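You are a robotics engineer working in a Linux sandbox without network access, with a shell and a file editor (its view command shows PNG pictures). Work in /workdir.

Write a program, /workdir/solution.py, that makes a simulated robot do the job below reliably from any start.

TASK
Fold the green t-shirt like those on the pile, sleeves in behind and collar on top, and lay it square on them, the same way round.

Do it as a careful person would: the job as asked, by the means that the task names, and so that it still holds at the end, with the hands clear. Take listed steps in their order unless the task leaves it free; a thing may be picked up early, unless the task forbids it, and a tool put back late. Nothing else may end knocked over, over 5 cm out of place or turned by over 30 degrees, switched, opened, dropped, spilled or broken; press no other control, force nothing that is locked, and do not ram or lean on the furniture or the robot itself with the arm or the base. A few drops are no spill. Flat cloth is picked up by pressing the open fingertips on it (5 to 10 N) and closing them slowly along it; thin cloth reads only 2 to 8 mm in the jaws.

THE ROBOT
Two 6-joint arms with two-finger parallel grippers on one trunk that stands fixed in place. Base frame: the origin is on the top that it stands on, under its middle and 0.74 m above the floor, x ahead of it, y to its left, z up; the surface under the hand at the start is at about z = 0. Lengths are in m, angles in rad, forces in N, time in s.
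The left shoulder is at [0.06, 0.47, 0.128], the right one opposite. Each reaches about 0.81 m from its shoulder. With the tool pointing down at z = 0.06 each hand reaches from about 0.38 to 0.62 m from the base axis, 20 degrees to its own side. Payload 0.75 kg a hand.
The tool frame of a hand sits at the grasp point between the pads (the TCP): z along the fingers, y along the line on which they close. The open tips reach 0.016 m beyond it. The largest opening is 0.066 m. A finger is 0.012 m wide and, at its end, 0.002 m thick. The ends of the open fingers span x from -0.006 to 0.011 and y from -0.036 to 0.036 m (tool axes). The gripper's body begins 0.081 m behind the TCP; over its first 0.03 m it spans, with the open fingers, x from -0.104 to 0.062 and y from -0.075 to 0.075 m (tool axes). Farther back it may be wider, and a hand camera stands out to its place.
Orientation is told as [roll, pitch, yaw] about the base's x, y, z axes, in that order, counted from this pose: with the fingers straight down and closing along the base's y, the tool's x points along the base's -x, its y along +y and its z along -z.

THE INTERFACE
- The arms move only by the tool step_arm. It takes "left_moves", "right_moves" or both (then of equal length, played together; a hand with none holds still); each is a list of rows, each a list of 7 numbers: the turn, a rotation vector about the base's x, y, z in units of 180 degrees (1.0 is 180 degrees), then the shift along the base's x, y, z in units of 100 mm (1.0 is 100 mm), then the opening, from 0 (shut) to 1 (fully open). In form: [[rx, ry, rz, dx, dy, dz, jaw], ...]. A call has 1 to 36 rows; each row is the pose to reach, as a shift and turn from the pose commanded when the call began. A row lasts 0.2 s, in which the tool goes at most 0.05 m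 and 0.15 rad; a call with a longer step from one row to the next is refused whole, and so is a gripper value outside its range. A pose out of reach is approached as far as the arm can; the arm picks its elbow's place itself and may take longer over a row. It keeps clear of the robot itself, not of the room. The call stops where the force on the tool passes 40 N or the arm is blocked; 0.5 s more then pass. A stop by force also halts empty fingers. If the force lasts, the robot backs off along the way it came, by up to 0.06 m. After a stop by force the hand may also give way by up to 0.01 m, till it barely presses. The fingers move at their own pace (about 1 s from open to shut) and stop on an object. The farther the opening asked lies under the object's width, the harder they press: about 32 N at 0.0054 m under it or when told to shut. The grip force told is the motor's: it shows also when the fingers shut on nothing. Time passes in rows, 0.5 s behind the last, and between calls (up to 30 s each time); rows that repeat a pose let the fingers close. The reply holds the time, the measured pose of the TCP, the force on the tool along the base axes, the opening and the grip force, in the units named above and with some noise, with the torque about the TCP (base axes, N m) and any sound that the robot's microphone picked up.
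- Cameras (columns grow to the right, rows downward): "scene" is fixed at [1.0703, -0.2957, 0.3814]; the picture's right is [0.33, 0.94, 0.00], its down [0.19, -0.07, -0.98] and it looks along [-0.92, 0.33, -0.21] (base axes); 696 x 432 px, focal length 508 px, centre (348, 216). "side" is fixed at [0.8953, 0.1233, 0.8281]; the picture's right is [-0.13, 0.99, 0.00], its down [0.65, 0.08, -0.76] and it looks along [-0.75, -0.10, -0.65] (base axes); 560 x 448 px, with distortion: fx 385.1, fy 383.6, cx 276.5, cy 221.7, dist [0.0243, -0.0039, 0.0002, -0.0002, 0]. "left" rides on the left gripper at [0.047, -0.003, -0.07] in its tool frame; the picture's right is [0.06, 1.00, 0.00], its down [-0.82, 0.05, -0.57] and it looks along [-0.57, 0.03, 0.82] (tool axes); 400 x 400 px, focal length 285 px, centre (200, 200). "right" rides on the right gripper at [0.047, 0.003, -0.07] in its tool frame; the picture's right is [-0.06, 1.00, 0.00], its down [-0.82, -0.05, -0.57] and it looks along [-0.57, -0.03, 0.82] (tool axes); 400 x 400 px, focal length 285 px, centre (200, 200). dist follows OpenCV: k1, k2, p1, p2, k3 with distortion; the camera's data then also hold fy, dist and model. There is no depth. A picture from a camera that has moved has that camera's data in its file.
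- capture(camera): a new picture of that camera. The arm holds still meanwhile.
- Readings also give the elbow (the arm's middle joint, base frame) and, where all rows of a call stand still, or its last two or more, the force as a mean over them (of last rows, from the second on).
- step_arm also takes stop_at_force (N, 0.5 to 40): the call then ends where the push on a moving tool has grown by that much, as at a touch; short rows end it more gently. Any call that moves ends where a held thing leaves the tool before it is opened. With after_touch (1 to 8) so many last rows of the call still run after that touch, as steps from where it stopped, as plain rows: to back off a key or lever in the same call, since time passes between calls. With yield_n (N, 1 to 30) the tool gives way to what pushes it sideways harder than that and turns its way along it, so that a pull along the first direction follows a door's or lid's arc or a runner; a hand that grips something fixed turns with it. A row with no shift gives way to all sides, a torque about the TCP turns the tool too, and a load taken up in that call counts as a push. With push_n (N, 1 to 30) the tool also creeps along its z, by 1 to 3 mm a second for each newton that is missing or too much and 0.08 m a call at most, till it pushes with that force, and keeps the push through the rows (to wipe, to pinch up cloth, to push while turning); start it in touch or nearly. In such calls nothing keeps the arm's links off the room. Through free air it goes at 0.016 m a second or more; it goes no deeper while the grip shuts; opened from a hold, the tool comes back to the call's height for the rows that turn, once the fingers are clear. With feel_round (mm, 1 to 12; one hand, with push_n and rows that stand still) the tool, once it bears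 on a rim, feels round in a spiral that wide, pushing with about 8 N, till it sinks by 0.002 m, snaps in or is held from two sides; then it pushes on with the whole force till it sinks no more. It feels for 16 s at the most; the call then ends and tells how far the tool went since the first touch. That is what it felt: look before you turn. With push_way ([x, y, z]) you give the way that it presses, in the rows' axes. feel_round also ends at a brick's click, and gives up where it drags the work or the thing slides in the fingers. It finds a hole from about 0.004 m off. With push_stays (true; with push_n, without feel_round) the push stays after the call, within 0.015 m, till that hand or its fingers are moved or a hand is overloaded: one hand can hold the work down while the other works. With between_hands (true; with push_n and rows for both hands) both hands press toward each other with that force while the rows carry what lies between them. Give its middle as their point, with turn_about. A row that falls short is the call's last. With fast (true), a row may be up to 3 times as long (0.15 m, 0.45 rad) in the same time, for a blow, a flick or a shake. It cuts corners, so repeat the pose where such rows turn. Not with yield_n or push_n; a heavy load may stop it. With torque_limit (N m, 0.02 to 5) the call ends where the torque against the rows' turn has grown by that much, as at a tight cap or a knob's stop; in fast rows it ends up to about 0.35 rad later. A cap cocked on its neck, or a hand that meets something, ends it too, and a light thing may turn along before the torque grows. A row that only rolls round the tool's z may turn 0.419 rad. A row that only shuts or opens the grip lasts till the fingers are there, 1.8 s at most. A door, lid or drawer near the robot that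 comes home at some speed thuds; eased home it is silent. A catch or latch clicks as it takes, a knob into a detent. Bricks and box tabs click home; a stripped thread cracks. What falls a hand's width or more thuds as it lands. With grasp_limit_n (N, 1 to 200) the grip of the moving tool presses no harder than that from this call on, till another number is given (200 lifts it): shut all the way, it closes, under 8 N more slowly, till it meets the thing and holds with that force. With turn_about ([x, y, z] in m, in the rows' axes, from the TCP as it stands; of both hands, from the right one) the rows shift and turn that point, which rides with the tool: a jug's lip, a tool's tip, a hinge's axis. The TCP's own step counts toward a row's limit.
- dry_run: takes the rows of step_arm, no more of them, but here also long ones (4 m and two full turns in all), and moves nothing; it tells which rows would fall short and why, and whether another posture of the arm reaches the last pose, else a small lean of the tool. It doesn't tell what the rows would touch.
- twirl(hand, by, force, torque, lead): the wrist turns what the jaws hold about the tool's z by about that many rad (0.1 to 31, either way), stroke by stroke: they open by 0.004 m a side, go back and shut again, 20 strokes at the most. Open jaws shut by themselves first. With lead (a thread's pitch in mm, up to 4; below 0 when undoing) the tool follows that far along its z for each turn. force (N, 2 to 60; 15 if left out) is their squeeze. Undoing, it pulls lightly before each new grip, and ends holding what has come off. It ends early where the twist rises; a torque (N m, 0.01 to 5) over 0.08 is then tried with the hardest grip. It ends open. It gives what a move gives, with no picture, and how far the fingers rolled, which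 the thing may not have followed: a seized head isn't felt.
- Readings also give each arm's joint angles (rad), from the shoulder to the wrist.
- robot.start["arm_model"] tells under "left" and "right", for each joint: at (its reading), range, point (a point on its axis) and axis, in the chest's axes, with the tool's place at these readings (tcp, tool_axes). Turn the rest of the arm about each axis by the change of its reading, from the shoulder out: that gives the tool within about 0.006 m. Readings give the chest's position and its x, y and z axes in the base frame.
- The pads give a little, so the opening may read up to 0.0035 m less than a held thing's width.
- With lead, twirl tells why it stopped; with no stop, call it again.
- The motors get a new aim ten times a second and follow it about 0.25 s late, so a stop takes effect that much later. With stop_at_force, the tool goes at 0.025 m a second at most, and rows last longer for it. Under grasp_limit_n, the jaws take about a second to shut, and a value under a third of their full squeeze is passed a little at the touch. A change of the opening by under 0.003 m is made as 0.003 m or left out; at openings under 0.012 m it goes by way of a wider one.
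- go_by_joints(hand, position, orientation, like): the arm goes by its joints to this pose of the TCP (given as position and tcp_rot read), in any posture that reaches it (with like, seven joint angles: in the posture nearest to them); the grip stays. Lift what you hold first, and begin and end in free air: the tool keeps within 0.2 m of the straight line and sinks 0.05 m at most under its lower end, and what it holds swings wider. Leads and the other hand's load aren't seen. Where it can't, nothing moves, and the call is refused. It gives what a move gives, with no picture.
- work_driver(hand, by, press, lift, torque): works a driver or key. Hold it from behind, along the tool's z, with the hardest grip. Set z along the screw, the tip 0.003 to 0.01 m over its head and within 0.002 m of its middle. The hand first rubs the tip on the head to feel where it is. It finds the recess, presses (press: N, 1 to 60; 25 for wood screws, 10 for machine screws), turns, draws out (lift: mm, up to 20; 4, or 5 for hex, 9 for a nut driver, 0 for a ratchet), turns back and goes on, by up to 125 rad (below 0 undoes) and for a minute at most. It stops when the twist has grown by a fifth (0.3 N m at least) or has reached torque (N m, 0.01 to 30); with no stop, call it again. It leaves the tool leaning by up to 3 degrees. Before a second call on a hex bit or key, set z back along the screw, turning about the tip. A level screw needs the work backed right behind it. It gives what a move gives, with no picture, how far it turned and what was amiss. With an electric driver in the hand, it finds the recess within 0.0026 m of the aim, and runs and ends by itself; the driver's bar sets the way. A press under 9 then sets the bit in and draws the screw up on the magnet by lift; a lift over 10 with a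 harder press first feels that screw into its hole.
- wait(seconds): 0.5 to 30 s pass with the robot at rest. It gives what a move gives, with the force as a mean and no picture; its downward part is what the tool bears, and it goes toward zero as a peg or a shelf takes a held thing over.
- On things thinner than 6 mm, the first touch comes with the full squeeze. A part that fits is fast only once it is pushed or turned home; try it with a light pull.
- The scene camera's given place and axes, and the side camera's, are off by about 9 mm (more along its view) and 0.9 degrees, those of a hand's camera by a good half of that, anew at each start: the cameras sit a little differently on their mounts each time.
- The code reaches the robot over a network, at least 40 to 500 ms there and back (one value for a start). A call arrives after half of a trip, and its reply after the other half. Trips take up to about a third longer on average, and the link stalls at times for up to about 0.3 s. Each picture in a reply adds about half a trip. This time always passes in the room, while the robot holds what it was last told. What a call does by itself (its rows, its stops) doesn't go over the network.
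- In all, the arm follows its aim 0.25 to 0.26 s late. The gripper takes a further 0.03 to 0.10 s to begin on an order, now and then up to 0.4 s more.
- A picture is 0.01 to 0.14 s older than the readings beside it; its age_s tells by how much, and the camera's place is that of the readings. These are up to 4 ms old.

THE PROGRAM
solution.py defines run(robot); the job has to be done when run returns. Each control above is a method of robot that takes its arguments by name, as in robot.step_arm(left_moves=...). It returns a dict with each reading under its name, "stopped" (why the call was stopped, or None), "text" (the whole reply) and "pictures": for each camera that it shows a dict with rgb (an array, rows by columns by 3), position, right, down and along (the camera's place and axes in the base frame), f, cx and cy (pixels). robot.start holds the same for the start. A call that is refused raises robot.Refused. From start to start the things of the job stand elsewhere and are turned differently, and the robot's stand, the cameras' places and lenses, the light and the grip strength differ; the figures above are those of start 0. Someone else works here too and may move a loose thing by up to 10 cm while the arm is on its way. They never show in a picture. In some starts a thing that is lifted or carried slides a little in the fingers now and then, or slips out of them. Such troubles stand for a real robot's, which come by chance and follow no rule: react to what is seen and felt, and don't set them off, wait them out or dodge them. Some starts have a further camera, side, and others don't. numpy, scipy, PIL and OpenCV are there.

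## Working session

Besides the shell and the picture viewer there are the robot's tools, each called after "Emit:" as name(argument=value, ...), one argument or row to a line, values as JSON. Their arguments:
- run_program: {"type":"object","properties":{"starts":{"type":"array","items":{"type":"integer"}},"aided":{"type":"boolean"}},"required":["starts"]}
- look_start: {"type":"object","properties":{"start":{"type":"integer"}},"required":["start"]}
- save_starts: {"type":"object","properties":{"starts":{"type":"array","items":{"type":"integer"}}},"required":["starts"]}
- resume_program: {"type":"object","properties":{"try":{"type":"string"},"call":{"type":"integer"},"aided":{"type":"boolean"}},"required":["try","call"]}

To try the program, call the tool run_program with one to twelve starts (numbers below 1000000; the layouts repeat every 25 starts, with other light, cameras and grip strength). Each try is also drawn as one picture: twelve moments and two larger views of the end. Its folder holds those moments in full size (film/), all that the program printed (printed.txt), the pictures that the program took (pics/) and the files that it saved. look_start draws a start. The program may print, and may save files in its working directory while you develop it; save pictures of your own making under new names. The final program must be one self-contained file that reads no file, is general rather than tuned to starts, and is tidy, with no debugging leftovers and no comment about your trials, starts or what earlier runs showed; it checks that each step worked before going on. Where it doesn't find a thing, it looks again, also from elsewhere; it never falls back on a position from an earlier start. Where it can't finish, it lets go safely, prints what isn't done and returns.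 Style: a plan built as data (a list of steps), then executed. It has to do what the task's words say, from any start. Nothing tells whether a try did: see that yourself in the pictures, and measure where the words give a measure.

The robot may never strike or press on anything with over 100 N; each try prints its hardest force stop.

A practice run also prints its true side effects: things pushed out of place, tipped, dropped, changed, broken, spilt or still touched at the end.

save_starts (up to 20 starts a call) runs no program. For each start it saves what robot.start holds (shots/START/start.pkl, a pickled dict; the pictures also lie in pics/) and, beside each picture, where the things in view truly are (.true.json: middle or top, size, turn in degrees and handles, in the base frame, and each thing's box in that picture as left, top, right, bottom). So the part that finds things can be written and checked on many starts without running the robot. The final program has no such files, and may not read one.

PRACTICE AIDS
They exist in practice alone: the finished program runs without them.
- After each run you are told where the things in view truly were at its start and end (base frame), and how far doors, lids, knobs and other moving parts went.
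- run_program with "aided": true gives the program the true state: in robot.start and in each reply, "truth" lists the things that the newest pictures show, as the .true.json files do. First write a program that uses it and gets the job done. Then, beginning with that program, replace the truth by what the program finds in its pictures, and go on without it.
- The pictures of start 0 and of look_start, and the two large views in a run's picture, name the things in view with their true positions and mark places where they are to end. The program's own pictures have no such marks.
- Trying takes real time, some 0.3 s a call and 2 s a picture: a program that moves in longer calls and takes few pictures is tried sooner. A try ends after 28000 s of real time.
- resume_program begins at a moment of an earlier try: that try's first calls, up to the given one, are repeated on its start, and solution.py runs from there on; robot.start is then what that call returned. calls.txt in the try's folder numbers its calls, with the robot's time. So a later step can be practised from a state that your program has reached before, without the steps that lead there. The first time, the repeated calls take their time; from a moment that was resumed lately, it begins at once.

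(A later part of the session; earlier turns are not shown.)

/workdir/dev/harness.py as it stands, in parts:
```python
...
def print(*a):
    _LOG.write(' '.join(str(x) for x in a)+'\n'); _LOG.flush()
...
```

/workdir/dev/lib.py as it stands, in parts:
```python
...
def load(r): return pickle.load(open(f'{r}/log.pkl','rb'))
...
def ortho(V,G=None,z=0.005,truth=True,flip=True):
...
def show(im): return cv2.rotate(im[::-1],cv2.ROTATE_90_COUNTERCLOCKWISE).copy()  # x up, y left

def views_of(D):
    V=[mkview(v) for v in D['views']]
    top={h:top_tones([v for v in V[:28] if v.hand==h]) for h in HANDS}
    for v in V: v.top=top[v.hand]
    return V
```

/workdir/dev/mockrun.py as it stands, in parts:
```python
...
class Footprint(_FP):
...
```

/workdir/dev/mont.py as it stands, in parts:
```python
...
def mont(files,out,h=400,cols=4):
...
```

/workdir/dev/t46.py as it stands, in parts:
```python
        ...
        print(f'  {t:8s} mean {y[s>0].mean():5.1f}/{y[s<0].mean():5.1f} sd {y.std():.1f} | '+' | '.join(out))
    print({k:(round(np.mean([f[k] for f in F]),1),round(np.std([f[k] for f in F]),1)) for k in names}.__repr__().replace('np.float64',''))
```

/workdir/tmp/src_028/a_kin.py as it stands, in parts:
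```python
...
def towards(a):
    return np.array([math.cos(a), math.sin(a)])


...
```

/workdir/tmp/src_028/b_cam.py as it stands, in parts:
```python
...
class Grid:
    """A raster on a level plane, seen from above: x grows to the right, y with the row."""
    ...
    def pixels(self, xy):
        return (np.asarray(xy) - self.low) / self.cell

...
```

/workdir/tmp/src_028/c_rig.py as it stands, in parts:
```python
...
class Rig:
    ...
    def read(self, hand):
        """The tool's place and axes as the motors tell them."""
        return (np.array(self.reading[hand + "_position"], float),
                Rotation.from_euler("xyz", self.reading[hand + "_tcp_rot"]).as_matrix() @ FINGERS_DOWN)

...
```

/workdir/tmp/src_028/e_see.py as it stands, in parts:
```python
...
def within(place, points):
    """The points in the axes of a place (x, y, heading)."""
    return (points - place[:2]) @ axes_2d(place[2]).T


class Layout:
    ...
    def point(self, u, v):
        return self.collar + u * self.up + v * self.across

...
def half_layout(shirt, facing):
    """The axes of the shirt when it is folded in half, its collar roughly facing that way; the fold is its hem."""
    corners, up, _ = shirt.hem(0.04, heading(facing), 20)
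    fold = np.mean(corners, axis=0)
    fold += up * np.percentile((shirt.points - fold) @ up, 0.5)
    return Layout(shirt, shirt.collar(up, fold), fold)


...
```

```bash
cd /workdir && python dev/t46.py | cut -c1-260; python - <<'E'
import pickle,numpy as np
np.set_printoptions(precision=0,suppress=True,linewidth=250)
rows=pickle.load(open('/workdir/tmp/lays.pkl','rb'))
for r in rows:
    print(r['run'],r['st'],r['k'],r['side'],r['E'],'ct',r['ct']*1e3,'lt',r['lt']*1e3,'gap %.0f sl %.0f bend %.0f'%(r['gap']*1e3,r['slope']*100,r['bend']*1e3),'cf',r['cf']*1e3,'lf',r['lf']*1e3,'bee',r['bee']*1e3,'edges',np.array(r['edges'])*1e3,'L %.0f'%(r['L']*1e3))
E
```

```text
first 29
  shear    mean  14.3/  5.2 sd 9.1 | 7.0 dv [0.84] | 5.4 slope,dv [0.72 0.79] | 5.2 slope,dv,cpred [ 0.64  0.81 -0.15]
  collar   mean -11.3/  2.4 sd 12.7 | 9.6 slope [-1.41] | 7.3 slope,dv [-1.32 -0.87] | 5.4 slope,L,dv [-1.18  0.73 -0.9 ]
  lowh     mean  -2.0/ -8.6 sd 6.2 | 4.9 slope [0.7] | 4.4 slope,lpred [0.5 0.5] | 3.7 slope,cpred,lpred [0.59 0.22 0.54]
  lowf     mean  12.3/ -3.4 sd 13.4 | 10.1 slope [1.49] | 5.9 slope,dv [1.39 1.07] | 5.7 slope,lfu,dv [ 1.28 -0.38  1.04]
  held     mean   1.7/ -4.7 sd 8.4 | 5.8 gap [1.27] | 5.0 side,gap [3.08 1.26] | 4.5 gap,lfv,farl [ 1.14  1.01 -0.18]
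  farc     mean   4.9/ -1.3 sd 9.9 | 8.1 farc [0.33] | 7.5 slope,farc [0.44 0.31] | 7.5 slope,lfv,farc [0.27 0.52 0.28]
  farl     mean  -6.5/  7.1 sd 10.7 | 8.7 cfu [0.8] | 7.1 farl,lpred [ 0.38 -1.52] | 6.9 gap,farl,lpred [ 0.59  0.39 -1.5 ]
  farskew  mean  11.3/ -8.4 sd 11.6 | 6.6 side [9.85] | 6.3 side,ctu [ 9.51 -0.33] | 6.1 ctu,L,lfv [-0.76 -0.4   2.32]
  beeu     mean -44.0/-30.9 sd 10.7 | 7.5 bpred [0.89] | 5.1 dv,bpred [-0.71  0.99] | 4.8 ctv,farc,bpred [-0.69 -0.17  1.13]
  beev     mean   6.5/  0.7 sd 8.4 | 5.7 ltv [-0.99] | 5.2 ltv,bpred [-0.83 -0.29] | 4.7 ltv,L,bpred [-0.75  0.39 -0.45]
{'side': ((0.0), (1.0)), 'slope': ((-0.9), (6.2)), 'dz': ((2.5), (6.1)), 'ctv': ((84.4), (9.1)), 'ltv': ((84.4), (6.6)), 'gap': ((44.7), (5.0)), 'ctu': ((-38.5), (7.2)), 'lhold': ((14.2), (1.9)), 'L': ((216.1), (6.5)), 'cfu': ((67.4), (8.8)), 'lfu': ((-98.3), 
second 32
  shear    mean  12.7/ 16.6 sd 7.5 | 5.4 ltv [-0.46] | 4.1 slope,ltv [ 0.57 -0.47] | 3.8 slope,ltv,heldlow [ 0.57 -0.73  0.36]
  collar   mean -10.4/-16.3 sd 9.8 | 9.0 L [0.6] | 7.0 dv,cpred [-0.86  0.86] | 6.7 cfu,dv,cpred [-0.35 -0.83  1.24]
  lowh     mean  -5.8/  1.1 sd 7.4 | 4.7 lpred [0.67] | 4.5 side,lpred [-1.6   0.61] | 4.1 side,dz,lpred [-3.01  0.34  0.63]
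  lowf     mean   6.9/ 17.7 sd 10.2 | 9.4 side [-5.38] | 8.2 ltv,lpred [-0.56  0.63] | 7.3 slope,ltv,lpred [ 0.66 -0.61  0.81]
  held     mean  -2.9/  1.0 sd 7.9 | 6.3 gap [0.76] | 5.1 ltv,heldlow [-1.18  1.25] | 4.9 ltv,lfu,heldlow [-1.16 -0.19  1.16]
  farc     mean   1.4/ -2.3 sd 7.2 | 6.5 dv [0.46] | 6.4 ctv,heldlow [ 0.54 -0.56] | 5.9 cfu,heldlow,farl [ 0.37 -0.4  -0.36]
  farl     mean   4.5/  5.5 sd 9.6 | 9.2 lfu [0.52] | 8.9 ltv,lfu [-0.26  0.39] | 8.3 ltv,lfu,farc [-0.66  0.55 -0.39]
  farskew  mean  -3.1/ -7.8 sd 10.9 | 10.7 gap [-0.64] | 9.9 ltv,beeu [ 0.55 -0.82] | 9.3 ctv,lfu,beeu [ 0.58 -0.45 -0.76]
  beeu     mean -40.9/-50.1 sd 8.0 | 5.4 bpred [0.88] | 4.4 dv,bpred [-0.39  1.06] | 4.2 side,dv,bpred [ 1.71 -0.36  0.94]
  beev     mean  12.6/ 24.8 sd 12.0 | 5.2 ltv [-0.9] | 4.8 side,ltv [-2.49 -0.84] | 4.6 side,ltv,ctu [-2.94 -0.77  0.23]
{'side': ((0.2), (1.0)), 'slope': ((3.4), (5.9)), 'dz': ((2.9), (7.2)), 'ctv': ((74.3), (10.4)), 'ltv': ((69.1), (12.1)), 'gap': ((42.3), (6.9)), 'ctu': ((-41.1), (7.5)), 'lhold': ((16.6), (3.1)), 'L': ((216.8), (7.9)), 'cfu': ((65.4), (12.9)), 'lfu': ((-95.4)
26 100 1 -1 [12. 12. -5.  3. -4. -4.  8. 19.] ct [-30.  81.] lt [-218.   83.] gap 48 sl -4 bend 2 cf [81. 70.] lf [-98.  74.] bee [-8.  2.] edges [ 96. 101.  61.  67.] L 227
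26 100 2 -1 [-14. -14.  19.  37.   6.   6. -10.  -4.] ct [-43.  73.] lt [-208.   71.] gap 48 sl 6 bend 2 cf [52. 73.] lf [-111.   83.] bee [-45.  15.] edges [ 85.  86. 109. 116.] L 233
26 100 3 -1 [-1. -1.  6. 23. -4. -4. -4.  4.] ct [-48.  66.] lt [-217.   69.] gap 48 sl 14 bend 10 cf [68. 70.] lf [-94.  76.] bee [-31.  18.] edges [ 77.  81.  97. 107.] L 236
26 100 4 -1 [-8. -8.  5. 24.  4.  4. -3.  2.] ct [-44.  56.] lt [-211.   54.] gap 48 sl 16 bend 4 cf [71. 72.] lf [-95.  83.] bee [-32.  29.] edges [ 68.  70. 110. 128.] L 241
26 100 5 -1 [ 12.  12.  -3.  12.   2.   2. -13.  -5.] ct [-41.  52.] lt [-213.   50.] gap 48 sl 14 bend 5 cf [84. 68.] lf [-87.  80.] bee [-21.  35.] edges [ 64.  65. 121. 135.] L 236
26 100 6 -1 [-5. -5.  3. 14.  0.  0.  2. 24.] ct [-40.  40.] lt [-214.   43.] gap 48 sl 11 bend 2 cf [84. 67.] lf [-89.  79.] bee [-24.  40.] edges [ 52.  59. 119. 127.] L 237
26 100 7 -1 [ 12.  12.   0.  27.   0.   0. -15.  -6.] ct [-40.  44.] lt [-216.   32.] gap 48 sl -1 bend 2 cf [91. 69.] lf [-83.  78.] bee [-14.  41.] edges [ 53.  49. 141. 142.] L 235
26 102 1 1 [-17. -17.   2.  20.  11.  11.   4.  -7.] ct [-43.  78.] lt [-197.   78.] gap 48 sl 7 bend 2 cf [61. 75.] lf [-103.   80.] bee [-44.  16.] edges [89. 92. 77. 82.] L 216
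26 102 2 1 [-8. -8. -5. 13. -1. -1.  6.  4.] ct [-41.  75.] lt [-193.   72.] gap 48 sl 12 bend 8 cf [68. 70.] lf [-90.  71.] bee [-35.  10.] edges [ 84.  82. 104. 108.] L 217
26 103 1 -1 [-15. -15.  -3.  13.  -4.  -4.  12.  14.] ct [-40.  77.] lt [-197.   79.] gap 48 sl 6 bend 2 cf [61. 75.] lf [-94.  71.] bee [-53.  12.] edges [91. 91. 83. 81.] L 213
26 103 2 -1 [-27. -27.   2.  25.   6.   6.   2.   9.] ct [-45.  75.] lt [-197.   59.] gap 48 sl 6 bend 1 cf [62. 77.] lf [-91.  83.] bee [-61.  34.] edges [ 80.  77. 117. 123.] L 217
26 103 3 -1 [-12. -12.  -7.  18.  -9.  -9.   4.  16.] ct [-41.  62.] lt [-194.   50.] gap 48 sl 8 bend 1 cf [ 76. -63.] lf [-80. -68.] bee [-48.  31.] edges [ 69.  64. 128. 137.] L 215
26 103 4 -1 [-9. -9.  1. 20.  1.  1. -5. 10.] ct [-37.  56.] lt [-202.   38.] gap 48 sl 17 bend 8 cf [98. 76.] lf [-72.  79.] bee [-32.  52.] edges [ 59.  51. 125. 139.] L 227
26 103 5 -1 [ 16.  16.   8.  14.  15.  15. -26. -44.] ct [-28.  34.] lt [-205.   25.] gap 48 sl 21 bend 9 cf [115.  79.] lf [-68.  84.] bee [-15.  72.] edges [ 37.  30. 143. 151.] L 250
26 103 6 -1 [ 26.  26.   1.  31.   5.   5. -10. -19.] ct [-39.  32.] lt [-225.   16.] gap 48 sl 19 bend 15 cf [123.  69.] lf [-71.  75.] bee [-8. 50.] edges [ 31.  19. 129. 127.] L 273
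26 103 7 -1 [ 23.  23.   8.   7. -16. -16.  18.  19.] ct [-36.  43.] lt [-240.   19.] gap 48 sl 28 bend 8 cf [141.  67.] lf [-74.  74.] bee [10. 42.] edges [ 40.  30. 126. 126.] L 279
26 104 1 -1 [  5.   5.  -9. -11. -10. -10.   3.  19.] ct [-35.  78.] lt [-208.   85.] gap 48 sl -3 bend 2 cf [78. 75.] lf [-92.  69.] bee [-30.   1.] edges [91. 99. 77. 73.] L 221
26 104 2 -1 [-22. -22.  10.  30.   9.   9.  -9.  -2.] ct [-37.  69.] lt [-201.   69.] gap 48 sl 4 bend 1 cf [64. 81.] lf [-103.   89.] bee [-58.  28.] edges [ 83.  85. 106. 112.] L 223
26 104 3 -1 [-6. -6. -6. 12. -2. -2. -2.  4.] ct [-36.  65.] lt [-205.   60.] gap 48 sl 11 bend 3 cf [83. 75.] lf [-87.  77.] bee [-38.  29.] edges [ 74.  73. 114. 122.] L 225
26 104 4 -1 [-12. -12.  -6.  14.  -2.  -2.  -1.   6.] ct [-35.  56.] lt [-206.   46.] gap 48 sl 13 bend 4 cf [87. 76.] lf [-86.  80.] bee [-40.  39.] edges [ 65.  61. 121. 130.] L 229
26 104 5 -1 [-13. -13.   0.  42.  -0.  -0.  -9.   5.] ct [-24.  43.] lt [-198.   38.] gap 48 sl 19 bend 9 cf [98. 79.] lf [-82.  82.] bee [-33.  50.] edges [ 55.  50. 134. 139.] L 228
26 104 6 -1 [-3. -3. -6. 24.  5.  5. -9.  1.] ct [-18.  29.] lt [-203.   26.] gap 48 sl 44 bend 8 cf [117.  80.] lf [-74.  88.] bee [-14.  64.] edges [ 41.   7. 141. 145.] L 261
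26 104 7 -1 [  1.   1.  -5.  26.   7.   7. -10.  -8.] ct [-32.  45.] lt [-210.    8.] gap 48 sl 19 bend 7 cf [119.  75.] lf [-70.  84.] bee [-16.  69.] edges [ 42.  23. 156. 148.] L 252
26 107 1 1 [-21. -21.  -3.  11.   0.   0.  15.   6.] ct [-25.  84.] lt [-191.   76.] gap 48 sl -4 bend 3 cf [69. 75.] lf [-99.  79.] bee [-54.  11.] edges [95. 91. 81. 80.] L 203
26 107 2 1 [-22. -22.  -3.  15.   4.   4.  13.   1.] ct [-31.  81.] lt [-190.   67.] gap 48 sl 4 bend 3 cf [70. 75.] lf [-91.  77.] bee [-53.  21.] edges [ 86.  80. 111. 117.] L 209
26 107 3 1 [-18. -18. -13.   9.   3.   3.   2.   8.] ct [-33.  75.] lt [-191.   59.] gap 48 sl 5 bend 2 cf [79. 75.] lf [-83.  77.] bee [-46.  32.] edges [ 76.  73. 116. 127.] L 208
26 107 4 1 [-30. -30. -10.  16.   1.   1.  -7.   4.] ct [-29.  57.] lt [-185.   47.] gap 48 sl 13 bend 3 cf [81. 73.] lf [-80.  73.] bee [-45.  45.] edges [ 56.  62. 124. 144.] L 213
26 107 5 1 [-27. -27. -20.   8.   2.   2. -10.   9.] ct [-27.  47.] lt [-188.   36.] gap 48 sl 13 bend 8 cf [94. 75.] lf [-72.  72.] bee [-34.  51.] edges [ 47.  50. 127. 154.] L 217
26 107 6 1 [-27. -27. -20.  20.  -2.  -2. -12.   1.] ct [-20.  48.] lt [-182.   29.] gap 48 sl 14 bend 5 cf [99. 72.] lf [-68.  72.] bee [-28.  55.] edges [ 37.  42. 143. 157.] L 209
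26 107 7 1 [-16. -16. -23.  14.  -8.  -8. -12.   1.] ct [-21.  49.] lt [-181.   23.] gap 48 sl 24 bend 2 cf [105.  75.] lf [-63.  73.] bee [-24.  54.] edges [ 33.  36. 144. 161.] L 216
26 109 1 -1 [ 1.  1. -2.  9.  3.  3.  1. 10.] ct [-34.  91.] lt [-208.   91.] gap 48 sl 4 bend 1 cf [84. 79.] lf [-98.  75.] bee [-37.   5.] edges [109. 111.  74.  77.] L 223
26 111 1 -1 [ -3.  -3.  -7. -10.   2.   2.  10.  13.] ct [-28.  68.] lt [-204.   78.] gap 48 sl -1 bend 1 cf [84. 77.] lf [-95.  77.] bee [-34.  19.] edges [93. 92. 90. 96.] L 221
26 111 2 -1 [-25. -25.   1.  13.  11.  11.   2.  14.] ct [-35.  70.] lt [-206.   56.] gap 48 sl -10 bend 2 cf [75. 75.] lf [-101.   81.] bee [-51.  37.] edges [ 78.  73. 126. 122.] L 218
26 111 3 -1 [-21. -21.  -3.  14.  -3.  -3.  -4.   1.] ct [-28.  56.] lt [-198.   52.] gap 48 sl -1 bend 2 cf [82. 71.] lf [-90.  70.] bee [-48.  35.] edges [ 68.  66. 137. 143.] L 213
26 111 4 -1 [-19. -19. -15.   6.  -2.  -2.  -7.  13.] ct [-25.  50.] lt [-200.   38.] gap 48 sl 7 bend 2 cf [95. 72.] lf [-84.  71.] bee [-37.  50.] edges [ 62.  53. 125. 134.] L 220
26 111 5 -1 [-21. -21. -16.   9.   1.   1. -13.   5.] ct [-13.  21.] lt [-192.   29.] gap 48 sl 23 bend 3 cf [103.  73.] lf [-79.  74.] bee [-32.  60.] edges [ 33.  43. 144. 155.] L 226
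26 111 6 -1 [  2.   2. -29.   1.  -2.  -2. -31. -11.] ct [-9. 21.] lt [-194.   18.] gap 48 sl 21 bend 3 cf [117.  74.] lf [-73.  74.] bee [-23.  59.] edges [ 28.  34. 148. 159.] L 227
26 111 7 -1 [  7.   7.  -4.  40.  -5.  -5. -24.  20.] ct [-7. 11.] lt [-199.   16.] gap 48 sl 35 bend 7 cf [121.  77.] lf [-80.  76.] bee [-20.  70.] edges [ 25.  26. 130. 140.] L 241
26 113 1 1 [-4. -4.  5. 16.  6.  6. 14.  2.] ct [-47.  82.] lt [-213.   72.] gap 48 sl -5 bend 4 cf [65. 77.] lf [-105.   80.] bee [-47.  16.] edges [95. 90. 91. 85.] L 223
26 113 2 1 [-6. -6.  1. 23. 11. 11.  2.  2.] ct [-47.  76.] lt [-213.   65.] gap 48 sl 4 bend 3 cf [69. 72.] lf [-100.   75.] bee [-46.  21.] edges [ 86.  80. 114. 112.] L 229
26 113 3 1 [ 4.  4. -7.  8. -5. -5. -3.  4.] ct [-42.  65.] lt [-209.   66.] gap 48 sl 10 bend 3 cf [75. 66.] lf [-94.  65.] bee [-38.  13.] edges [ 75.  81. 121. 119.] L 229
26 114 1 1 [-24. -24.   3.  25.   4.   4.   3.  -5.] ct [-36.  78.] lt [-188.   74.] gap 48 sl 11 bend 3 cf [55. 77.] lf [-104.   80.] bee [-52.  17.] edges [91. 85. 79. 83.] L 211
26 114 2 1 [-21. -21.  -7.  16.   4.   4.  -6.  16.] ct [-37.  72.] lt [-192.   62.] gap 48 sl 9 bend 2 cf [67. 71.] lf [-90.  75.] bee [-44.  18.] edges [ 87.  77. 107. 111.] L 212
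26 114 3 1 [-12. -12. -18.   2.  -2.  -2.  -3.  14.] ct [-33.  65.] lt [-188.   65.] gap 48 sl 11 bend 1 cf [76. 69.] lf [-82.  71.] bee [-33.  20.] edges [ 77.  76. 119. 135.] L 210
26 114 4 1 [-19. -19. -13.   6.  -1.  -1.  -4.  22.] ct [-32.  60.] lt [-184.   55.] gap 48 sl 9 bend 2 cf [73. 72.] lf [-82.  70.] bee [-37.  30.] edges [ 70.  69. 121. 131.] L 208
26 114 5 1 [-17. -17. -17.  16.   7.   7.  -6.  13.] ct [-33.  55.] lt [-189.   42.] gap 48 sl 8 bend 3 cf [82. 74.] lf [-78.  74.] bee [-31.  41.] edges [ 61.  60. 127. 148.] L 206
26 114 6 1 [ -9.  -9. -23.  16.  -2.  -2.  -7.   3.] ct [-29.  49.] lt [-187.   41.] gap 48 sl 16 bend 2 cf [89. 69.] lf [-71.  70.] bee [-25.  38.] edges [ 52.  56. 132. 156.] L 214
26 114 7 1 [-15. -15. -33. -20.   0.   0. -20.  12.] ct [-26.  44.] lt [-186.   41.] gap 48 sl 27 bend 2 cf [90. 69.] lf [-70.  70.] bee [-21.  48.] edges [ 51.  49. 127. 139.] L 224
26 115 1 1 [-19. -19.  -1.  16.   2.   2.  -1. -21.] ct [-39.  83.] lt [-193.   78.] gap 48 sl 5 bend 3 cf [57. 80.] lf [-103.   78.] bee [-45.  10.] edges [96. 91. 58. 59.] L 212
26 115 2 1 [-27. -27.  -3.   7.   3.   3.   7.  12.] ct [-40.  84.] lt [-189.   67.] gap 48 sl 4 bend 3 cf [59. 78.] lf [-98.  76.] bee [-48.  18.] edges [92. 83. 92. 87.] L 211
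26 115 3 1 [-16. -16. -15.  -0.   2.   2.   2.  27.] ct [-35.  74.] lt [-192.   60.] gap 48 sl -4 bend 5 cf [77. 78.] lf [-87.  74.] bee [-33.  21.] edges [ 83.  77. 112. 126.] L 202
26 115 4 1 [-16. -16. -14.  11.   1.   1.   1.   1.] ct [-31.  66.] lt [-186.   58.] gap 48 sl 6 bend 3 cf [76. 76.] lf [-87.  73.] bee [-33.  21.] edges [ 75.  72. 117. 145.] L 207
26 115 5 1 [ -8.  -8. -19.   0.  -1.  -1.  -4.  19.] ct [-35.  69.] lt [-193.   54.] gap 48 sl 11 bend 4 cf [84. 76.] lf [-83.  72.] bee [-28.  27.] edges [ 75.  70. 107. 128.] L 213
26 115 6 1 [-10. -10. -15.   4.  -1.  -1. -14.   2.] ct [-33.  56.] lt [-196.   53.] gap 48 sl 16 bend 2 cf [88. 76.] lf [-80.  72.] bee [-26.  31.] edges [ 62.  65. 114. 144.] L 222
26 118 1 1 [-8. -8.  0. 12.  1.  1. 15.  5.] ct [-42.  73.] lt [-205.   68.] gap 48 sl -2 bend 1 cf [65. 76.] lf [-105.   78.] bee [-43.  17.] edges [ 89.  88.  99. 100.] L 218
26 118 2 1 [-16. -16.  -2.  16.   7.   7.   1.  13.] ct [-43.  73.] lt [-207.   58.] gap 48 sl 0 bend 2 cf [69. 74.] lf [-100.   76.] bee [-45.  26.] edges [ 83.  74. 115. 119.] L 219
26 118 3 1 [ -5.  -5. -10.  12.  -3.  -3.  -1.   8.] ct [-34.  61.] lt [-200.   60.] gap 48 sl 9 bend 3 cf [78. 70.] lf [-92.  68.] bee [-35.  23.] edges [ 73.  71. 118. 142.] L 217
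26 118 4 1 [-12. -12.  -9.  19.  -0.  -0.  -3.   9.] ct [-37.  63.] lt [-201.   50.] gap 48 sl 9 bend 3 cf [78. 72.] lf [-92.  71.] bee [-37.  31.] edges [ 70.  65. 119. 130.] L 222
26 118 5 1 [ -9.  -9. -12.   6.  -0.  -0. -17.   8.] ct [-31.  52.] lt [-195.   46.] gap 48 sl 20 bend 4 cf [83. 71.] lf [-86.  72.] bee [-32.  35.] edges [ 58.  60. 133. 150.] L 228
26 118 6 1 [ -2.  -2. -16.   0.  -5.  -5. -17.   8.] ct [-28.  43.] lt [-195.   45.] gap 48 sl 15 bend 3 cf [88. 73.] lf [-85.  71.] bee [-27.  35.] edges [ 50.  58. 111. 142.] L 220
26 118 7 1 [ -9.  -9. -14.   9.   5.   5.  -9.   2.] ct [-28.  44.] lt [-198.   40.] gap 48 sl 13 bend 2 cf [89. 76.] lf [-87.  76.] bee [-27.  49.] edges [ 50.  54. 118. 146.] L 223
27 126 1 -1 [ 4.  4. -3. 13.  8.  8. -6.  3.] ct [-50.  98.] lt [-216.   88.] gap 48 sl -5 bend 2 cf [71. 72.] lf [-96.  69.] bee [-37.  -1.] edges [106. 108.  51.  54.] L 227
27 127 1 1 [  2.   2.   4.   9.   6.   6.   5. -11.] ct [-42.  86.] lt [-208.   92.] gap 43 sl 2 bend 3 cf [67. 76.] lf [-105.   78.] bee [-35.   9.] edges [ 97. 105.  73.  75.] L 224
27 130 1 -1 [ 15.  15.   0.  35.  -2.  -2.  -8. -25.] ct [-30.  84.] lt [-247.   80.] gap 34 sl 2 bend 6 cf [121.  78.] lf [-102.   73.] bee [12. -7.] edges [96. 88. 66. 64.] L 268
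27 131 1 -1 [ 15.  15.  -9. -23. -15. -15. -14. -11.] ct [-42.  70.] lt [-208.   86.] gap 34 sl -3 bend 2 cf [63. 72.] lf [-97.  71.] bee [-28.   1.] edges [84. 99. 52. 49.] L 221
27 131 2 -1 [-25. -25.   9.  17.  -8.  -8.  -0.   3.] ct [-47.  63.] lt [-200.   69.] gap 34 sl -4 bend 2 cf [44. 81.] lf [-109.   88.] bee [-60.  26.] edges [75. 81. 92. 83.] L 217
27 131 3 -1 [-11. -11.  -9.   5.  -8.  -8.  -1.  12.] ct [-46.  57.] lt [-195.   56.] gap 34 sl 7 bend 4 cf [47. 85.] lf [-100.   87.] bee [-51.  26.] edges [ 66.  60. 123. 124.] L 216
27 131 4 -1 [-27. -27.  24.  46.  -3.  -3. -14.  -3.] ct [-39.  50.] lt [-177.   53.] gap 34 sl 21 bend 11 cf [33. 91.] lf [-109.   94.] bee [-69.  32.] edges [ 62.  57. 130. 130.] L 216
27 132 1 1 [ 33.  33.  21.  50.  -9.  -9.  -2. -24.] ct [-43.  80.] lt [-238.   88.] gap 44 sl 22 bend 16 cf [85. 73.] lf [-117.   80.] bee [-4. -6.] edges [90. 97. 63. 71.] L 277
27 132 2 1 [ 25.  25.  23.  69. -13. -13.  10.  -8.] ct [-55.  88.] lt [-248.   81.] gap 34 sl 29 bend 8 cf [90. 79.] lf [-105.   77.] bee [ 1. -0.] edges [89. 80. 79. 70.] L 290
27 132 3 1 [ 38.  38.  13.  35.  -2.  -2.   8. -18.] ct [-55.  88.] lt [-258.   73.] gap 34 sl 37 bend 3 cf [109.  90.] lf [-96.  84.] bee [20. 14.] edges [87. 62. 99. 86.] L 301
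27 132 4 1 [ 38.  38.  17.  53.   4.   4.   6. -11.] ct [-45.  84.] lt [-249.   67.] gap 34 sl 21 bend 4 cf [111.  91.] lf [-98.  86.] bee [19. 19.] edges [ 84.  68. 112.  94.] L 287
27 135 1 -1 [ 23.  23.  13.  39. -13. -13. -20.  -4.] ct [-42.  88.] lt [-238.   90.] gap 42 sl 1 bend 20 cf [101.  74.] lf [-97.  67.] bee [  3. -11.] edges [106. 101.  44.  49.] L 271
27 135 2 -1 [25. 25.  9. 31. -3. -3. -6.  5.] ct [-19.  78.] lt [-235.   82.] gap 34 sl 17 bend 22 cf [126.  81.] lf [-92.  77.] bee [27.  3.] edges [90. 77. 68. 57.] L 278
27 135 3 -1 [38. 38. 17. 29.  1.  1. -4. -8.] ct [-11.  77.] lt [-233.   75.] gap 34 sl 23 bend 8 cf [135.  82.] lf [-94.  89.] bee [35. 10.] edges [87. 81. 90. 99.] L 277
27 135 4 -1 [59. 59.  7. 23. -1. -1. -2. -8.] ct [-15.  78.] lt [-247.   71.] gap 34 sl 26 bend 19 cf [153.  81.] lf [-85.  85.] bee [54.  7.] edges [68. 69. 96. 95.] L 294
27 138 1 1 [  3.   3.  -3.   7.  -2.  -2.  -2. -17.] ct [-56.  89.] lt [-213.   86.] gap 42 sl -6 bend 3 cf [55. 73.] lf [-106.   76.] bee [-37.  -1.] edges [100.  99.  72.  66.] L 226
27 138 2 1 [ 1.  1. -1.  5. -9. -9.  5. -7.] ct [-62.  87.] lt [-217.   82.] gap 34 sl -4 bend 3 cf [52. 75.] lf [-107.   74.] bee [-38.  -0.] edges [96. 88. 83. 78.] L 227
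27 141 1 1 [  0.   0.  -8.   1. -11. -11.   4. -15.] ct [-46.  76.] lt [-198.   81.] gap 34 sl -3 bend 3 cf [57. 70.] lf [-99.  79.] bee [-40.   6.] edges [84. 88. 90. 86.] L 213
27 142 1 -1 [-7. -7. -6.  6. -0. -0. -5.  6.] ct [-33.  87.] lt [-194.   92.] gap 44 sl -2 bend 3 cf [67. 74.] lf [-94.  70.] bee [-41.  -1.] edges [ 97. 103.  73.  69.] L 208
27 144 1 1 [-1. -1. -4.  6. -8. -8. 15. -5.] ct [-30.  76.] lt [-198.   80.] gap 36 sl 4 bend 2 cf [70. 73.] lf [-104.   76.] bee [-39.   3.] edges [86. 90. 67. 74.] L 214
27 144 2 1 [ -3.  -3.  -3.   8.  -1.  -1.  17. -15.] ct [-45.  85.] lt [-212.   75.] gap 34 sl -2 bend 3 cf [70. 77.] lf [-99.  80.] bee [-40.  10.] edges [84. 79. 97. 91.] L 221
27 144 3 1 [ -6.  -6.   1.  12. -10. -10.   1.  -6.] ct [-47.  83.] lt [-210.   76.] gap 34 sl 0 bend 2 cf [65. 77.] lf [-98.  80.] bee [-44.   9.] edges [ 83.  78. 104.  90.] L 223
28 129 1 -1 [-10. -10. -12.   9.   3.   3. -13.  -2.] ct [-39.  90.] lt [-202.   90.] gap 48 sl -2 bend 2 cf [70. 76.] lf [-93.  68.] bee [-39.   4.] edges [107. 107.  49.  47.] L 214
28 130 1 -1 [ -0.  -0. -10. -13. -14. -14.   4.   9.] ct [-42.  83.] lt [-198.   90.] gap 38 sl -2 bend 1 cf [68. 74.] lf [-92.  71.] bee [-30. -11.] edges [95. 98. 73. 70.] L 210
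28 131 1 -1 [ 18.  18. -25. -27.   3.   3. -26.  -7.] ct [-30.  80.] lt [-190.   88.] gap 48 sl -17 bend 2 cf [52. 71.] lf [-93.  69.] bee [-15.  -1.] edges [134. 127.   0.  27.] L 204
28 131 2 -1 [-18. -18.   2.  17.  14.  14. -17.   1.] ct [-56.  67.] lt [-185.   84.] gap 48 sl 6 bend 7 cf [23. 71.] lf [-108.   78.] bee [-55.   9.] edges [ 87. 104.  77.  83.] L 207
28 145 1 1 [ -0.  -0.  -9.  10. -11. -11. -14.  -6.] ct [-33.  88.] lt [-196.   85.] gap 37 sl 2 bend 2 cf [66. 75.] lf [-103.   77.] bee [-44.   3.] edges [93. 94. 69. 73.] L 214
28 145 2 1 [-24. -24.   9.  20.  -3.  -3.  -1.  24.] ct [-42.  77.] lt [-197.   71.] gap 34 sl 16 bend 13 cf [55. 81.] lf [-105.   79.] bee [-60.  20.] edges [77. 78. 87. 89.] L 224
28 145 3 1 [  7.   7. -11.   6.  -9.  -9. -10.  -6.] ct [-36.  65.] lt [-204.   67.] gap 34 sl 8 bend 4 cf [74. 82.] lf [-92.  79.] bee [-38.  16.] edges [ 67.  71. 132. 136.] L 219
28 146 1 -1 [  3.   3.  -1.  20. -19. -19.  -6.  -2.] ct [-56. 108.] lt [-217.   84.] gap 40 sl -6 bend 18 cf [69. 72.] lf [-96.  71.] bee [-38. -16.] edges [112.  99.  48.  35.] L 230
28 146 2 -1 [-5. -5.  8. 18.  1.  1.  2.  1.] ct [-46.  93.] lt [-209.   80.] gap 34 sl 18 bend 12 cf [70. 82.] lf [-97.  93.] bee [-45.  11.] edges [93. 89. 72. 78.] L 238
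28 146 3 -1 [-6. -6. -4. 16. -0. -0.  8. 10.] ct [-47.  86.] lt [-211.   69.] gap 34 sl 4 bend 4 cf [78. 82.] lf [-91.  83.] bee [-42.  18.] edges [ 86.  80. 101. 107.] L 233
28 146 4 -1 [-6. -6.  7. 11.  9.  9. -4. -9.] ct [-30.  80.] lt [-198.   62.] gap 34 sl 16 bend 4 cf [84. 83.] lf [-93.  89.] bee [-48.  19.] edges [ 78.  70. 125. 125.] L 227
28 147 1 1 [-20. -20.  -1.  18.  15.  15.  -1.  -8.] ct [-35.  85.] lt [-189.   92.] gap 48 sl 11 bend 2 cf [60. 70.] lf [-100.   79.] bee [-55.   1.] edges [116. 115.  38.  39.] L 209
28 148 1 1 [-37. -37.  -1.  26.   6.   6.  11.  -5.] ct [-49. 114.] lt [-193.   91.] gap 48 sl 1 bend 3 cf [56. 73.] lf [-92.  75.] bee [-42. -11.] edges [155. 131.  44.  44.] L 213
28 148 2 1 [  3.   3. -12. -10. -21. -21. -12.  -4.] ct [-47. 103.] lt [-184.  105.] gap 34 sl 12 bend 2 cf [51. 72.] lf [-89.  72.] bee [-25. -11.] edges [117. 104.  81.  87.] L 214
28 148 3 1 [-19. -19.   5.  14.  -6.  -6.   5.  20.] ct [-53.  82.] lt [-186.   78.] gap 34 sl 4 bend 3 cf [47. 83.] lf [-94.  82.] bee [-45.   1.] edges [86. 85. 73. 79.] L 207
28 148 1 1 [  1.   1. -13.  -4.   5.   5.  -7. -13.] ct [-40.  96.] lt [-209.   90.] gap 48 sl -7 bend 3 cf [78. 75.] lf [-97.  77.] bee [-38.   5.] edges [113. 107.  63.  57.] L 219
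28 148 2 1 [  1.   1.  -2.   0. -13. -13.   3.  -7.] ct [-35.  80.] lt [-197.   94.] gap 34 sl 3 bend 3 cf [67. 74.] lf [-101.   72.] bee [-44.  -4.] edges [89. 91. 91. 89.] L 214
28 149 1 -1 [  6.   6. -11. -10. -17. -17.   1.   1.] ct [-48.  88.] lt [-216.   84.] gap 38 sl -10 bend 2 cf [76. 74.] lf [-96.  70.] bee [-23.  -3.] edges [ 95. 100.  89.  79.] L 223
28 149 2 -1 [-9. -9. -1.  8. -4. -4. -1.  2.] ct [-42.  80.] lt [-205.   69.] gap 34 sl -4 bend 5 cf [64. 82.] lf [-102.   84.] bee [-44.   9.] edges [83. 80. 94. 91.] L 219
28 153 1 -1 [ 15.  15.   4.  -1. -16. -16.  -7. -12.] ct [-44.  79.] lt [-209.   87.] gap 34 sl 12 bend 19 cf [67. 73.] lf [-98.  72.] bee [-37.   4.] edges [98. 92. 60. 48.] L 241
28 157 1 1 [-24. -24.  -1.  12.   1.   1.  12.   3.] ct [-31.  93.] lt [-191.   89.] gap 48 sl 9 bend 2 cf [64. 72.] lf [-102.   79.] bee [-45.  -5.] edges [104. 104.  65.  70.] L 211
28 157 2 1 [-18. -18.  -6. -13. -13. -13.   8.  17.] ct [-37.  92.] lt [-198.   91.] gap 34 sl 2 bend 2 cf [66. 71.] lf [-95.  72.] bee [-41.  -4.] edges [99. 96. 87. 98.] L 210
28 157 3 1 [-28. -28.  -5.  -5.   1.   1.  -9. -11.] ct [-32.  81.] lt [-191.   79.] gap 34 sl -11 bend 3 cf [65. 78.] lf [-96.  81.] bee [-47.  11.] edges [ 87.  84.  90. 108.] L 202
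28 157 4 1 [-12. -12.  -4.  -5.  -8.  -8.  -3.   3.] ct [-34.  80.] lt [-185.   80.] gap 34 sl -8 bend 3 cf [60. 80.] lf [-90.  79.] bee [-39.   3.] edges [ 83.  81.  93. 103.] L 202
28 158 1 -1 [ 4.  4. -4.  9. -3. -3.  1. 12.] ct [-38.  91.] lt [-205.   92.] gap 48 sl -2 bend 1 cf [77. 74.] lf [-93.  69.] bee [-30.  -9.] edges [111. 117.  73.  71.] L 216
28 162 1 -1 [  4.   4. -14. -15. -18. -18.   6.  13.] ct [-37.  83.] lt [-206.   89.] gap 39 sl -9 bend 2 cf [76. 72.] lf [-94.  72.] bee [-28.  -8.] edges [ 96. 100.  88.  72.] L 213
```

```bash
cd /workdir && cat dev/lib.py dev/sv.py dev/t47.py; grep -h "^HALF" runs/027_*/log.txt runs/028_*/log.txt | sed 's/np.float64//g' | cut -c1-200 | awk '$0!=p{print} {p=$0}' | head -50
```

```text
import pickle,glob,sys,json,re,os
for f in sorted(glob.glob('/workdir/src/[a-y]_*.py')): exec(open(f).read())
sys.path.insert(0,'/workdir/dev'); from mont import mont
np.set_printoptions(precision=3,suppress=True,linewidth=220)
def mkview(d,err=None):
    v=View.__new__(View); v.hand=d['hand']; v.joints=d['joints']; v.rgb=d['rgb']; v.focal=d['focal']; v.centre=d['centre']; v.mount=d['mount']; v.mount_axes=d['mount_axes']; v.truth=d['truth']; v.n=d['n']; v.top=d.get('top',PLAIN_TOP)
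    v.clear=np.full(v.rgb.shape[:2],255,np.uint8)
    for o in FINGER_OUTLINES: cv2.fillPoly(v.clear,[np.int32(np.array(o)*v.clear.shape[::-1])],0)
    return v.correct(d['error'] if err is None else err[v.hand])
def load(r): return pickle.load(open(f'{r}/log.pkl','rb'))
def runs(n): return sorted(glob.glob(f'/workdir/runs/{n:03d}_*'),key=lambda r:int(re.findall(r'start(\d+)',r)[0]))
def stno(r): return int(re.findall(r'start(\d+)',r)[0])
PILES={0:(0.307,0.483,91),1:(0.307,0.483,91),2:(0.293,-0.383,-89),3:(0.307,0.483,91),4:(0.407,0.483,91),5:(0.407,0.483,91),6:(0.559,0.407,46),7:(0.343,-0.433,-89),9:(0.559,0.407,46),11:(0.407,0.483,91),13:(0.549,-0.417,-44),15:(0.549,-0.417,-44),22:(0.549,-0.417,-44),24:(0.559,0.407,46)}
def rect(x,y,a,w=0.189,l=0.229):
    return np.array([[-w,-l],[w,-l],[w,l],[-w,l]])/2@rot_z(math.radians(a))[:2,:2].T+[x,y]
def ortho(V,G=None,z=0.005,truth=True,flip=True):
    G=G or Grid((0.0,-0.42),(0.76,0.42),0.0015)
    acc=np.zeros(G.shape+(3,)); w=np.zeros(G.shape)
    for v in V:
        c,s=G.warp(v,z); d=cv2.distanceTransform(np.uint8(s),cv2.DIST_L2,3).clip(0,60)**4
        d=d*np.where(c.max(-1)<25,0.01,1)
        acc+=c*d[...,None]; w+=d
    im=(acc/np.maximum(w,1e-9)[...,None]).astype(np.uint8)[...,::-1].copy()
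    t=[x for x in (V[-1].truth or []) if 'green' in x['name']]
    if t and truth:
        for k,p in enumerate(t[0]['own_corners']+[t[0]['neck']]):
            cv2.circle(im,np.int32(G.pixels(p[:2])),4,[(255,0,0),(255,128,0),(0,0,255),(255,0,255),(0,255,255)][k],-1)
    return im,G
def show(im): return cv2.rotate(im[::-1],cv2.ROTATE_90_COUNTERCLOCKWISE).copy()  # x up, y left

def views_of(D):
    V=[mkview(v) for v in D['views']]
    top={h:top_tones([v for v in V[:28] if v.hand==h]) for h in HANDS}
    for v in V: v.top=top[v.hand]
    return V
exec(open('/workdir/dev/lib.py').read())
# ortho pictures of two-camera surveys with tags; args: run size start[:first_n[:last_n]]...
n=int(sys.argv[1]); size=int(sys.argv[2]); rows=[]
for a in sys.argv[3:]:
    a=[int(x) for x in a.split(':')]; a+=[0,9999][len(a)-1:]
    d=load(f'/workdir/runs/{n:03d}_start{a[0]}'); groups=[]
    for v in d['views'][d.get('skip',28):]:
        if groups and (v['n']-groups[-1][-1]['n']<=1 or v['tag']=='see_stack'==groups[-1][-1]['tag'] and len(groups[-1])==1): groups[-1].append(v)
        else: groups.append([v])
    for g in groups:
        if len(g)==2 and a[1]<=g[0]['n']<=a[2]:
            im,G=ortho([mkview(v) for v in g],Grid((0.04,-0.32),(0.68,0.32),0.0015),z=0.05 if g[0]['tag']=='see_stack' else 0.005); im=show(im)
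            cv2.putText(im,f"{a[0]}:{g[1]['n']} {g[0]['tag'].replace('fold_','').replace('spread','sp')[:11]}",(5,28),0,1.0,(0,0,255),2); rows.append(im)
mont(rows,'/workdir/tmp/a.jpg',size,1800//size)
exec(open('/workdir/dev/lib.py').read())
import ast
for r in map(int,sys.argv[1:]):
  for d in runs(r):
    D=load(d); V=views_of(D); R={e['n']:e for e in D['rec']}; L=open(d+'/log.txt').read().split('\n'); n=0; st=0
    side=None
    for i,l in enumerate(L):
        m=re.match(r'  #(\d+)',l)
        if m: n=int(m[1])
        if l.startswith('SEEN') and side is None: side=-np.sign(float(re.findall(r'\[([^\]]*)\]',l)[0].split()[1]))
        if l.startswith('SHIRT'): sn=int(re.findall(r'#(\d+)',l)[0])
        if l.startswith('HALF'):
            place=np.array([float(x) for x in re.findall(r'\[([^\]]*)\]',l)[0].split()]); Lh=float(l.split()[2]); bee=np.array([float(x) for x in re.findall(r'\[([^\]]*)\]',l)[-1].split()]); hn=sn
            t=[x for v in V if v.n==sn for x in v.truth if 'green' in x['name']][0]
            hem=within(place,np.array(t['own_corners'])[:2,:2])*[1,side]; hem=hem[np.argsort(-hem[:,1])]; neck=within(place,np.array(t['neck'][:2]))*[1,side]; st=1
        if l.startswith('>> fold_in_half'): st=0
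        if l.startswith('CREASE') and st==1:
            ch,lh=HANDS if side>0 else HANDS[::-1]; W=R[n]['where']; ct=within(place,tip_of(W[ch])[:2])*[1,side]; lt=within(place,tip_of(W[lh])[:2])*[1,side]; g=(R[n][ch+'_finger_gap'],R[n][lh+'_finger_gap']); st=2
        if l.startswith('PARCEL') and st==2:
            pl=np.array([float(x) for x in re.findall(r'\[([^\]]*)\]',l)[0].split()]); vs=[v for v in V if n<v.n<=n+2]
            f=Footprint(vs,0.016); lay=parcel_layout(f,towards(pl[2])); t=[x for x in vs[-1].truth if 'green' in x['name']][0]
            vv=np.arange(-0.06,0.061,0.005); c=(lay.v.max()+lay.v.min())/2; us=np.array([lay.bottom(c+v) for v in vv]); k=np.polyfit(vv,us,1); bend=np.abs(us-np.polyval(k,vv)).max()
            h2=within(lay.place,np.array(t['own_corners'])[:2,:2])*[1,side]; st=0
            mm=lambda x:(np.array(x)*1000).round(0)
            print(r,stno(d),int(side),'L',Lh,'bee',mm(bee*[1,side]),'neck',mm(neck),'hem',mm(hem.ravel()),'ct',mm(ct),'lt',mm(lt),'g',np.array(g)*1000,'| L %.3f bend %.0f hem u'%(lay.length,bend*1000),mm(h2[:,0]),'stick %.0f'%(1000*f.box(pl[2])[2]),flush=True)
HALF L 0.254 [ 0.177 -0.05  -3.129] edges [0.158 0.164 0.201 0.207] top [-0.02  -0.022] bee [-0.151  0.008]
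HALF L 0.228 [ 0.203 -0.036  3.12 ] edges [0.156 0.16  0.19  0.202] top [-0.019 -0.019] bee [-0.154  0.002]
HALF L 0.226 [ 0.422 -0.031  0.044] edges [0.16  0.156 0.201 0.201] top [-0.018 -0.02 ] bee [-0.154  0.001]
HALF L 0.232 [0.42  0.073 0.139] edges [0.153 0.16  0.156 0.208] top [-0.015 -0.003] bee [-0.141 -0.002]
HALF L 0.227 [0.412 0.051 0.053] edges [0.158 0.154 0.191 0.223] top [-0.019 -0.023] bee [-0.15  -0.006]
HALF L 0.228 [0.415 0.05  0.048] edges [0.162 0.165 0.203 0.203] top [-0.022 -0.029] bee [-0.158 -0.003]
HALF L 0.247 [0.179 0.044 3.107] edges [0.155 0.162 0.195 0.193] top [-0.028 -0.009] bee [-0.14  -0.005]
HALF L 0.215 [ 0.404 -0.034  0.016] edges [0.153 0.161 0.186 0.226] top [-0.009 -0.012] bee [-0.141 -0.005]
HALF L 0.231 [ 0.195 -0.029  3.098] edges [0.154 0.156 0.185 0.223] top [-0.021 -0.019] bee [-0.143  0.008]
HALF L 0.232 [ 0.413 -0.025  0.069] edges [0.153 0.151 0.182 0.198] top [-0.027 -0.019] bee [-0.149  0.006]
HALF L 0.216 [ 0.406 -0.039 -0.016] edges [0.16  0.16  0.194 0.205] top [-0.02  -0.021] bee [-0.141  0.011]
HALF L 0.220 [0.406 0.046 0.03 ] edges [0.162 0.157 0.211 0.196] top [-0.018 -0.015] bee [-0.147  0.005]
HALF L 0.224 [ 0.415 -0.035  0.03 ] edges [0.164 0.158 0.2   0.197] top [-0.012 -0.016] bee [-0.151  0.01 ]
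HALF L 0.219 [0.408 0.041 0.021] edges [0.159 0.16  0.193 0.189] top [-0.012 -0.016] bee [-0.147 -0.   ]
HALF L 0.215 [0.408 0.047 0.04 ] edges [0.154 0.152 0.197 0.206] top [-0.014 -0.016] bee [-0.141 -0.   ]
HALF L 0.222 [0.41  0.045 0.13 ] edges [0.186 0.199 0.21  0.213] top [-0.005 -0.038] bee [-0.148  0.017]
HALF L 0.222 [ 0.413 -0.032  0.123] edges [0.174 0.185 0.201 0.18 ] top [-0.007 -0.024] bee [-0.144  0.012]
HALF L 0.225 [ 0.2   -0.046 -3.107] edges [0.165 0.155 0.218 0.195] top [-0.029 -0.016] bee [-0.143  0.001]
HALF L 0.222 [0.41  0.047 0.044] edges [0.161 0.155 0.187 0.199] top [-0.022 -0.016] bee [-0.152  0.003]
HALF L 0.216 [ 0.211  0.017 -3.056] edges [0.152 0.164 0.182 0.234] top [-0.014 -0.015] bee [-0.151 -0.006]
HALF L 0.223 [0.213 0.05  3.089] edges [0.161 0.164 0.206 0.2  ] top [-0.012 -0.018] bee [-0.146 -0.001]
HALF L 0.211 [ 0.398 -0.025  0.078] edges [0.162 0.157 0.159 0.209] top [-0.013 -0.023] bee [-0.132 -0.024]
HALF L 0.217 [ 0.41  -0.037  0.021] edges [0.172 0.154 0.219 0.212] top [-0.004 -0.018] bee [-0.149  0.002]
HALF L 0.222 [ 0.212 -0.053 -3.098] edges [0.164 0.168 0.193 0.214] top [-0.012 -0.018] bee [-0.151 -0.003]
HALF L 0.227 [0.416 0.052 0.075] edges [0.16  0.158 0.198 0.181] top [-0.027 -0.021] bee [-0.148 -0.022]
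HALF L 0.218 [ 0.41   0.03  -0.049] edges [0.148 0.153 0.187 0.188] top [-0.022 -0.009] bee [-0.145 -0.009]
HALF L 0.218 [ 0.406 -0.032  0.053] edges [0.158 0.161 0.177 0.201] top [-0.011 -0.023] bee [-0.147 -0.005]
HALF L 0.235 [ 0.193 -0.05  -3.095] edges [0.155 0.159 0.203 0.223] top [-0.014 -0.023] bee [-0.149  0.01 ]
HALF L 0.223 [ 0.207 -0.033  3.11 ] edges [0.157 0.157 0.196 0.2  ] top [-0.02  -0.016] bee [-0.151  0.006]
HALF L 0.219 [ 0.208 -0.042  3.13 ] edges [0.159 0.171 0.2   0.208] top [-0.017 -0.015] bee [-0.153 -0.002]
```

```bash
cd /workdir && cat > dev/hv.py <<'E'
exec(open('/workdir/dev/lib.py').read())
# half layouts with axes; args: run:start ...
ims=[]
for a in sys.argv[1:]:
    r,s=map(int,a.split(':')); d=f'/workdir/runs/{r:03d}_start{s}'
    D=load(d); V=views_of(D); done=set()
    for l in open(d+'/log.txt').read().split('\n'):
        if l.startswith('SHIRT'): sn=int(re.findall(r'#(\d+)',l)[0])
        if l.startswith('HALF') and sn not in done:
            done.add(sn); place=np.array([float(x) for x in re.findall(r'\[([^\]]*)\]',l)[0].split()])
            vs=[v for v in V if sn-2<v.n<=sn]; f=Footprint(vs,0.01); lay=half_layout(f,towards(place[2]))
            im,G=ortho(vs,Grid((0.1,-0.3),(0.53,0.3),0.001),0.01)
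            P=lambda p:tuple(np.int32(G.pixels(p)))
            cv2.line(im,P(lay.collar),P(lay.hem),(0,0,255),1); cv2.circle(im,P(f.emblem.mean(0)),3,(255,0,0),-1)
            for sd in (1,-1): cv2.line(im,P(lay.point(0,sd*0.0945)),P(lay.point(-lay.length,sd*0.0945)),(255,255,255),1)
            im=show(im); cv2.putText(im,f"{r}:{s} bee {within(lay.place,f.emblem.mean(0))[1]*1e3:.0f}",(5,28),0,0.9,(0,0,255),2); ims.append(im)
mont(ims,'/workdir/tmp/a.jpg',600,3)
E
python dev/hv.py 28:131 28:145 28:148 28:153 28:146 28:157
```

```text
(no output)
```

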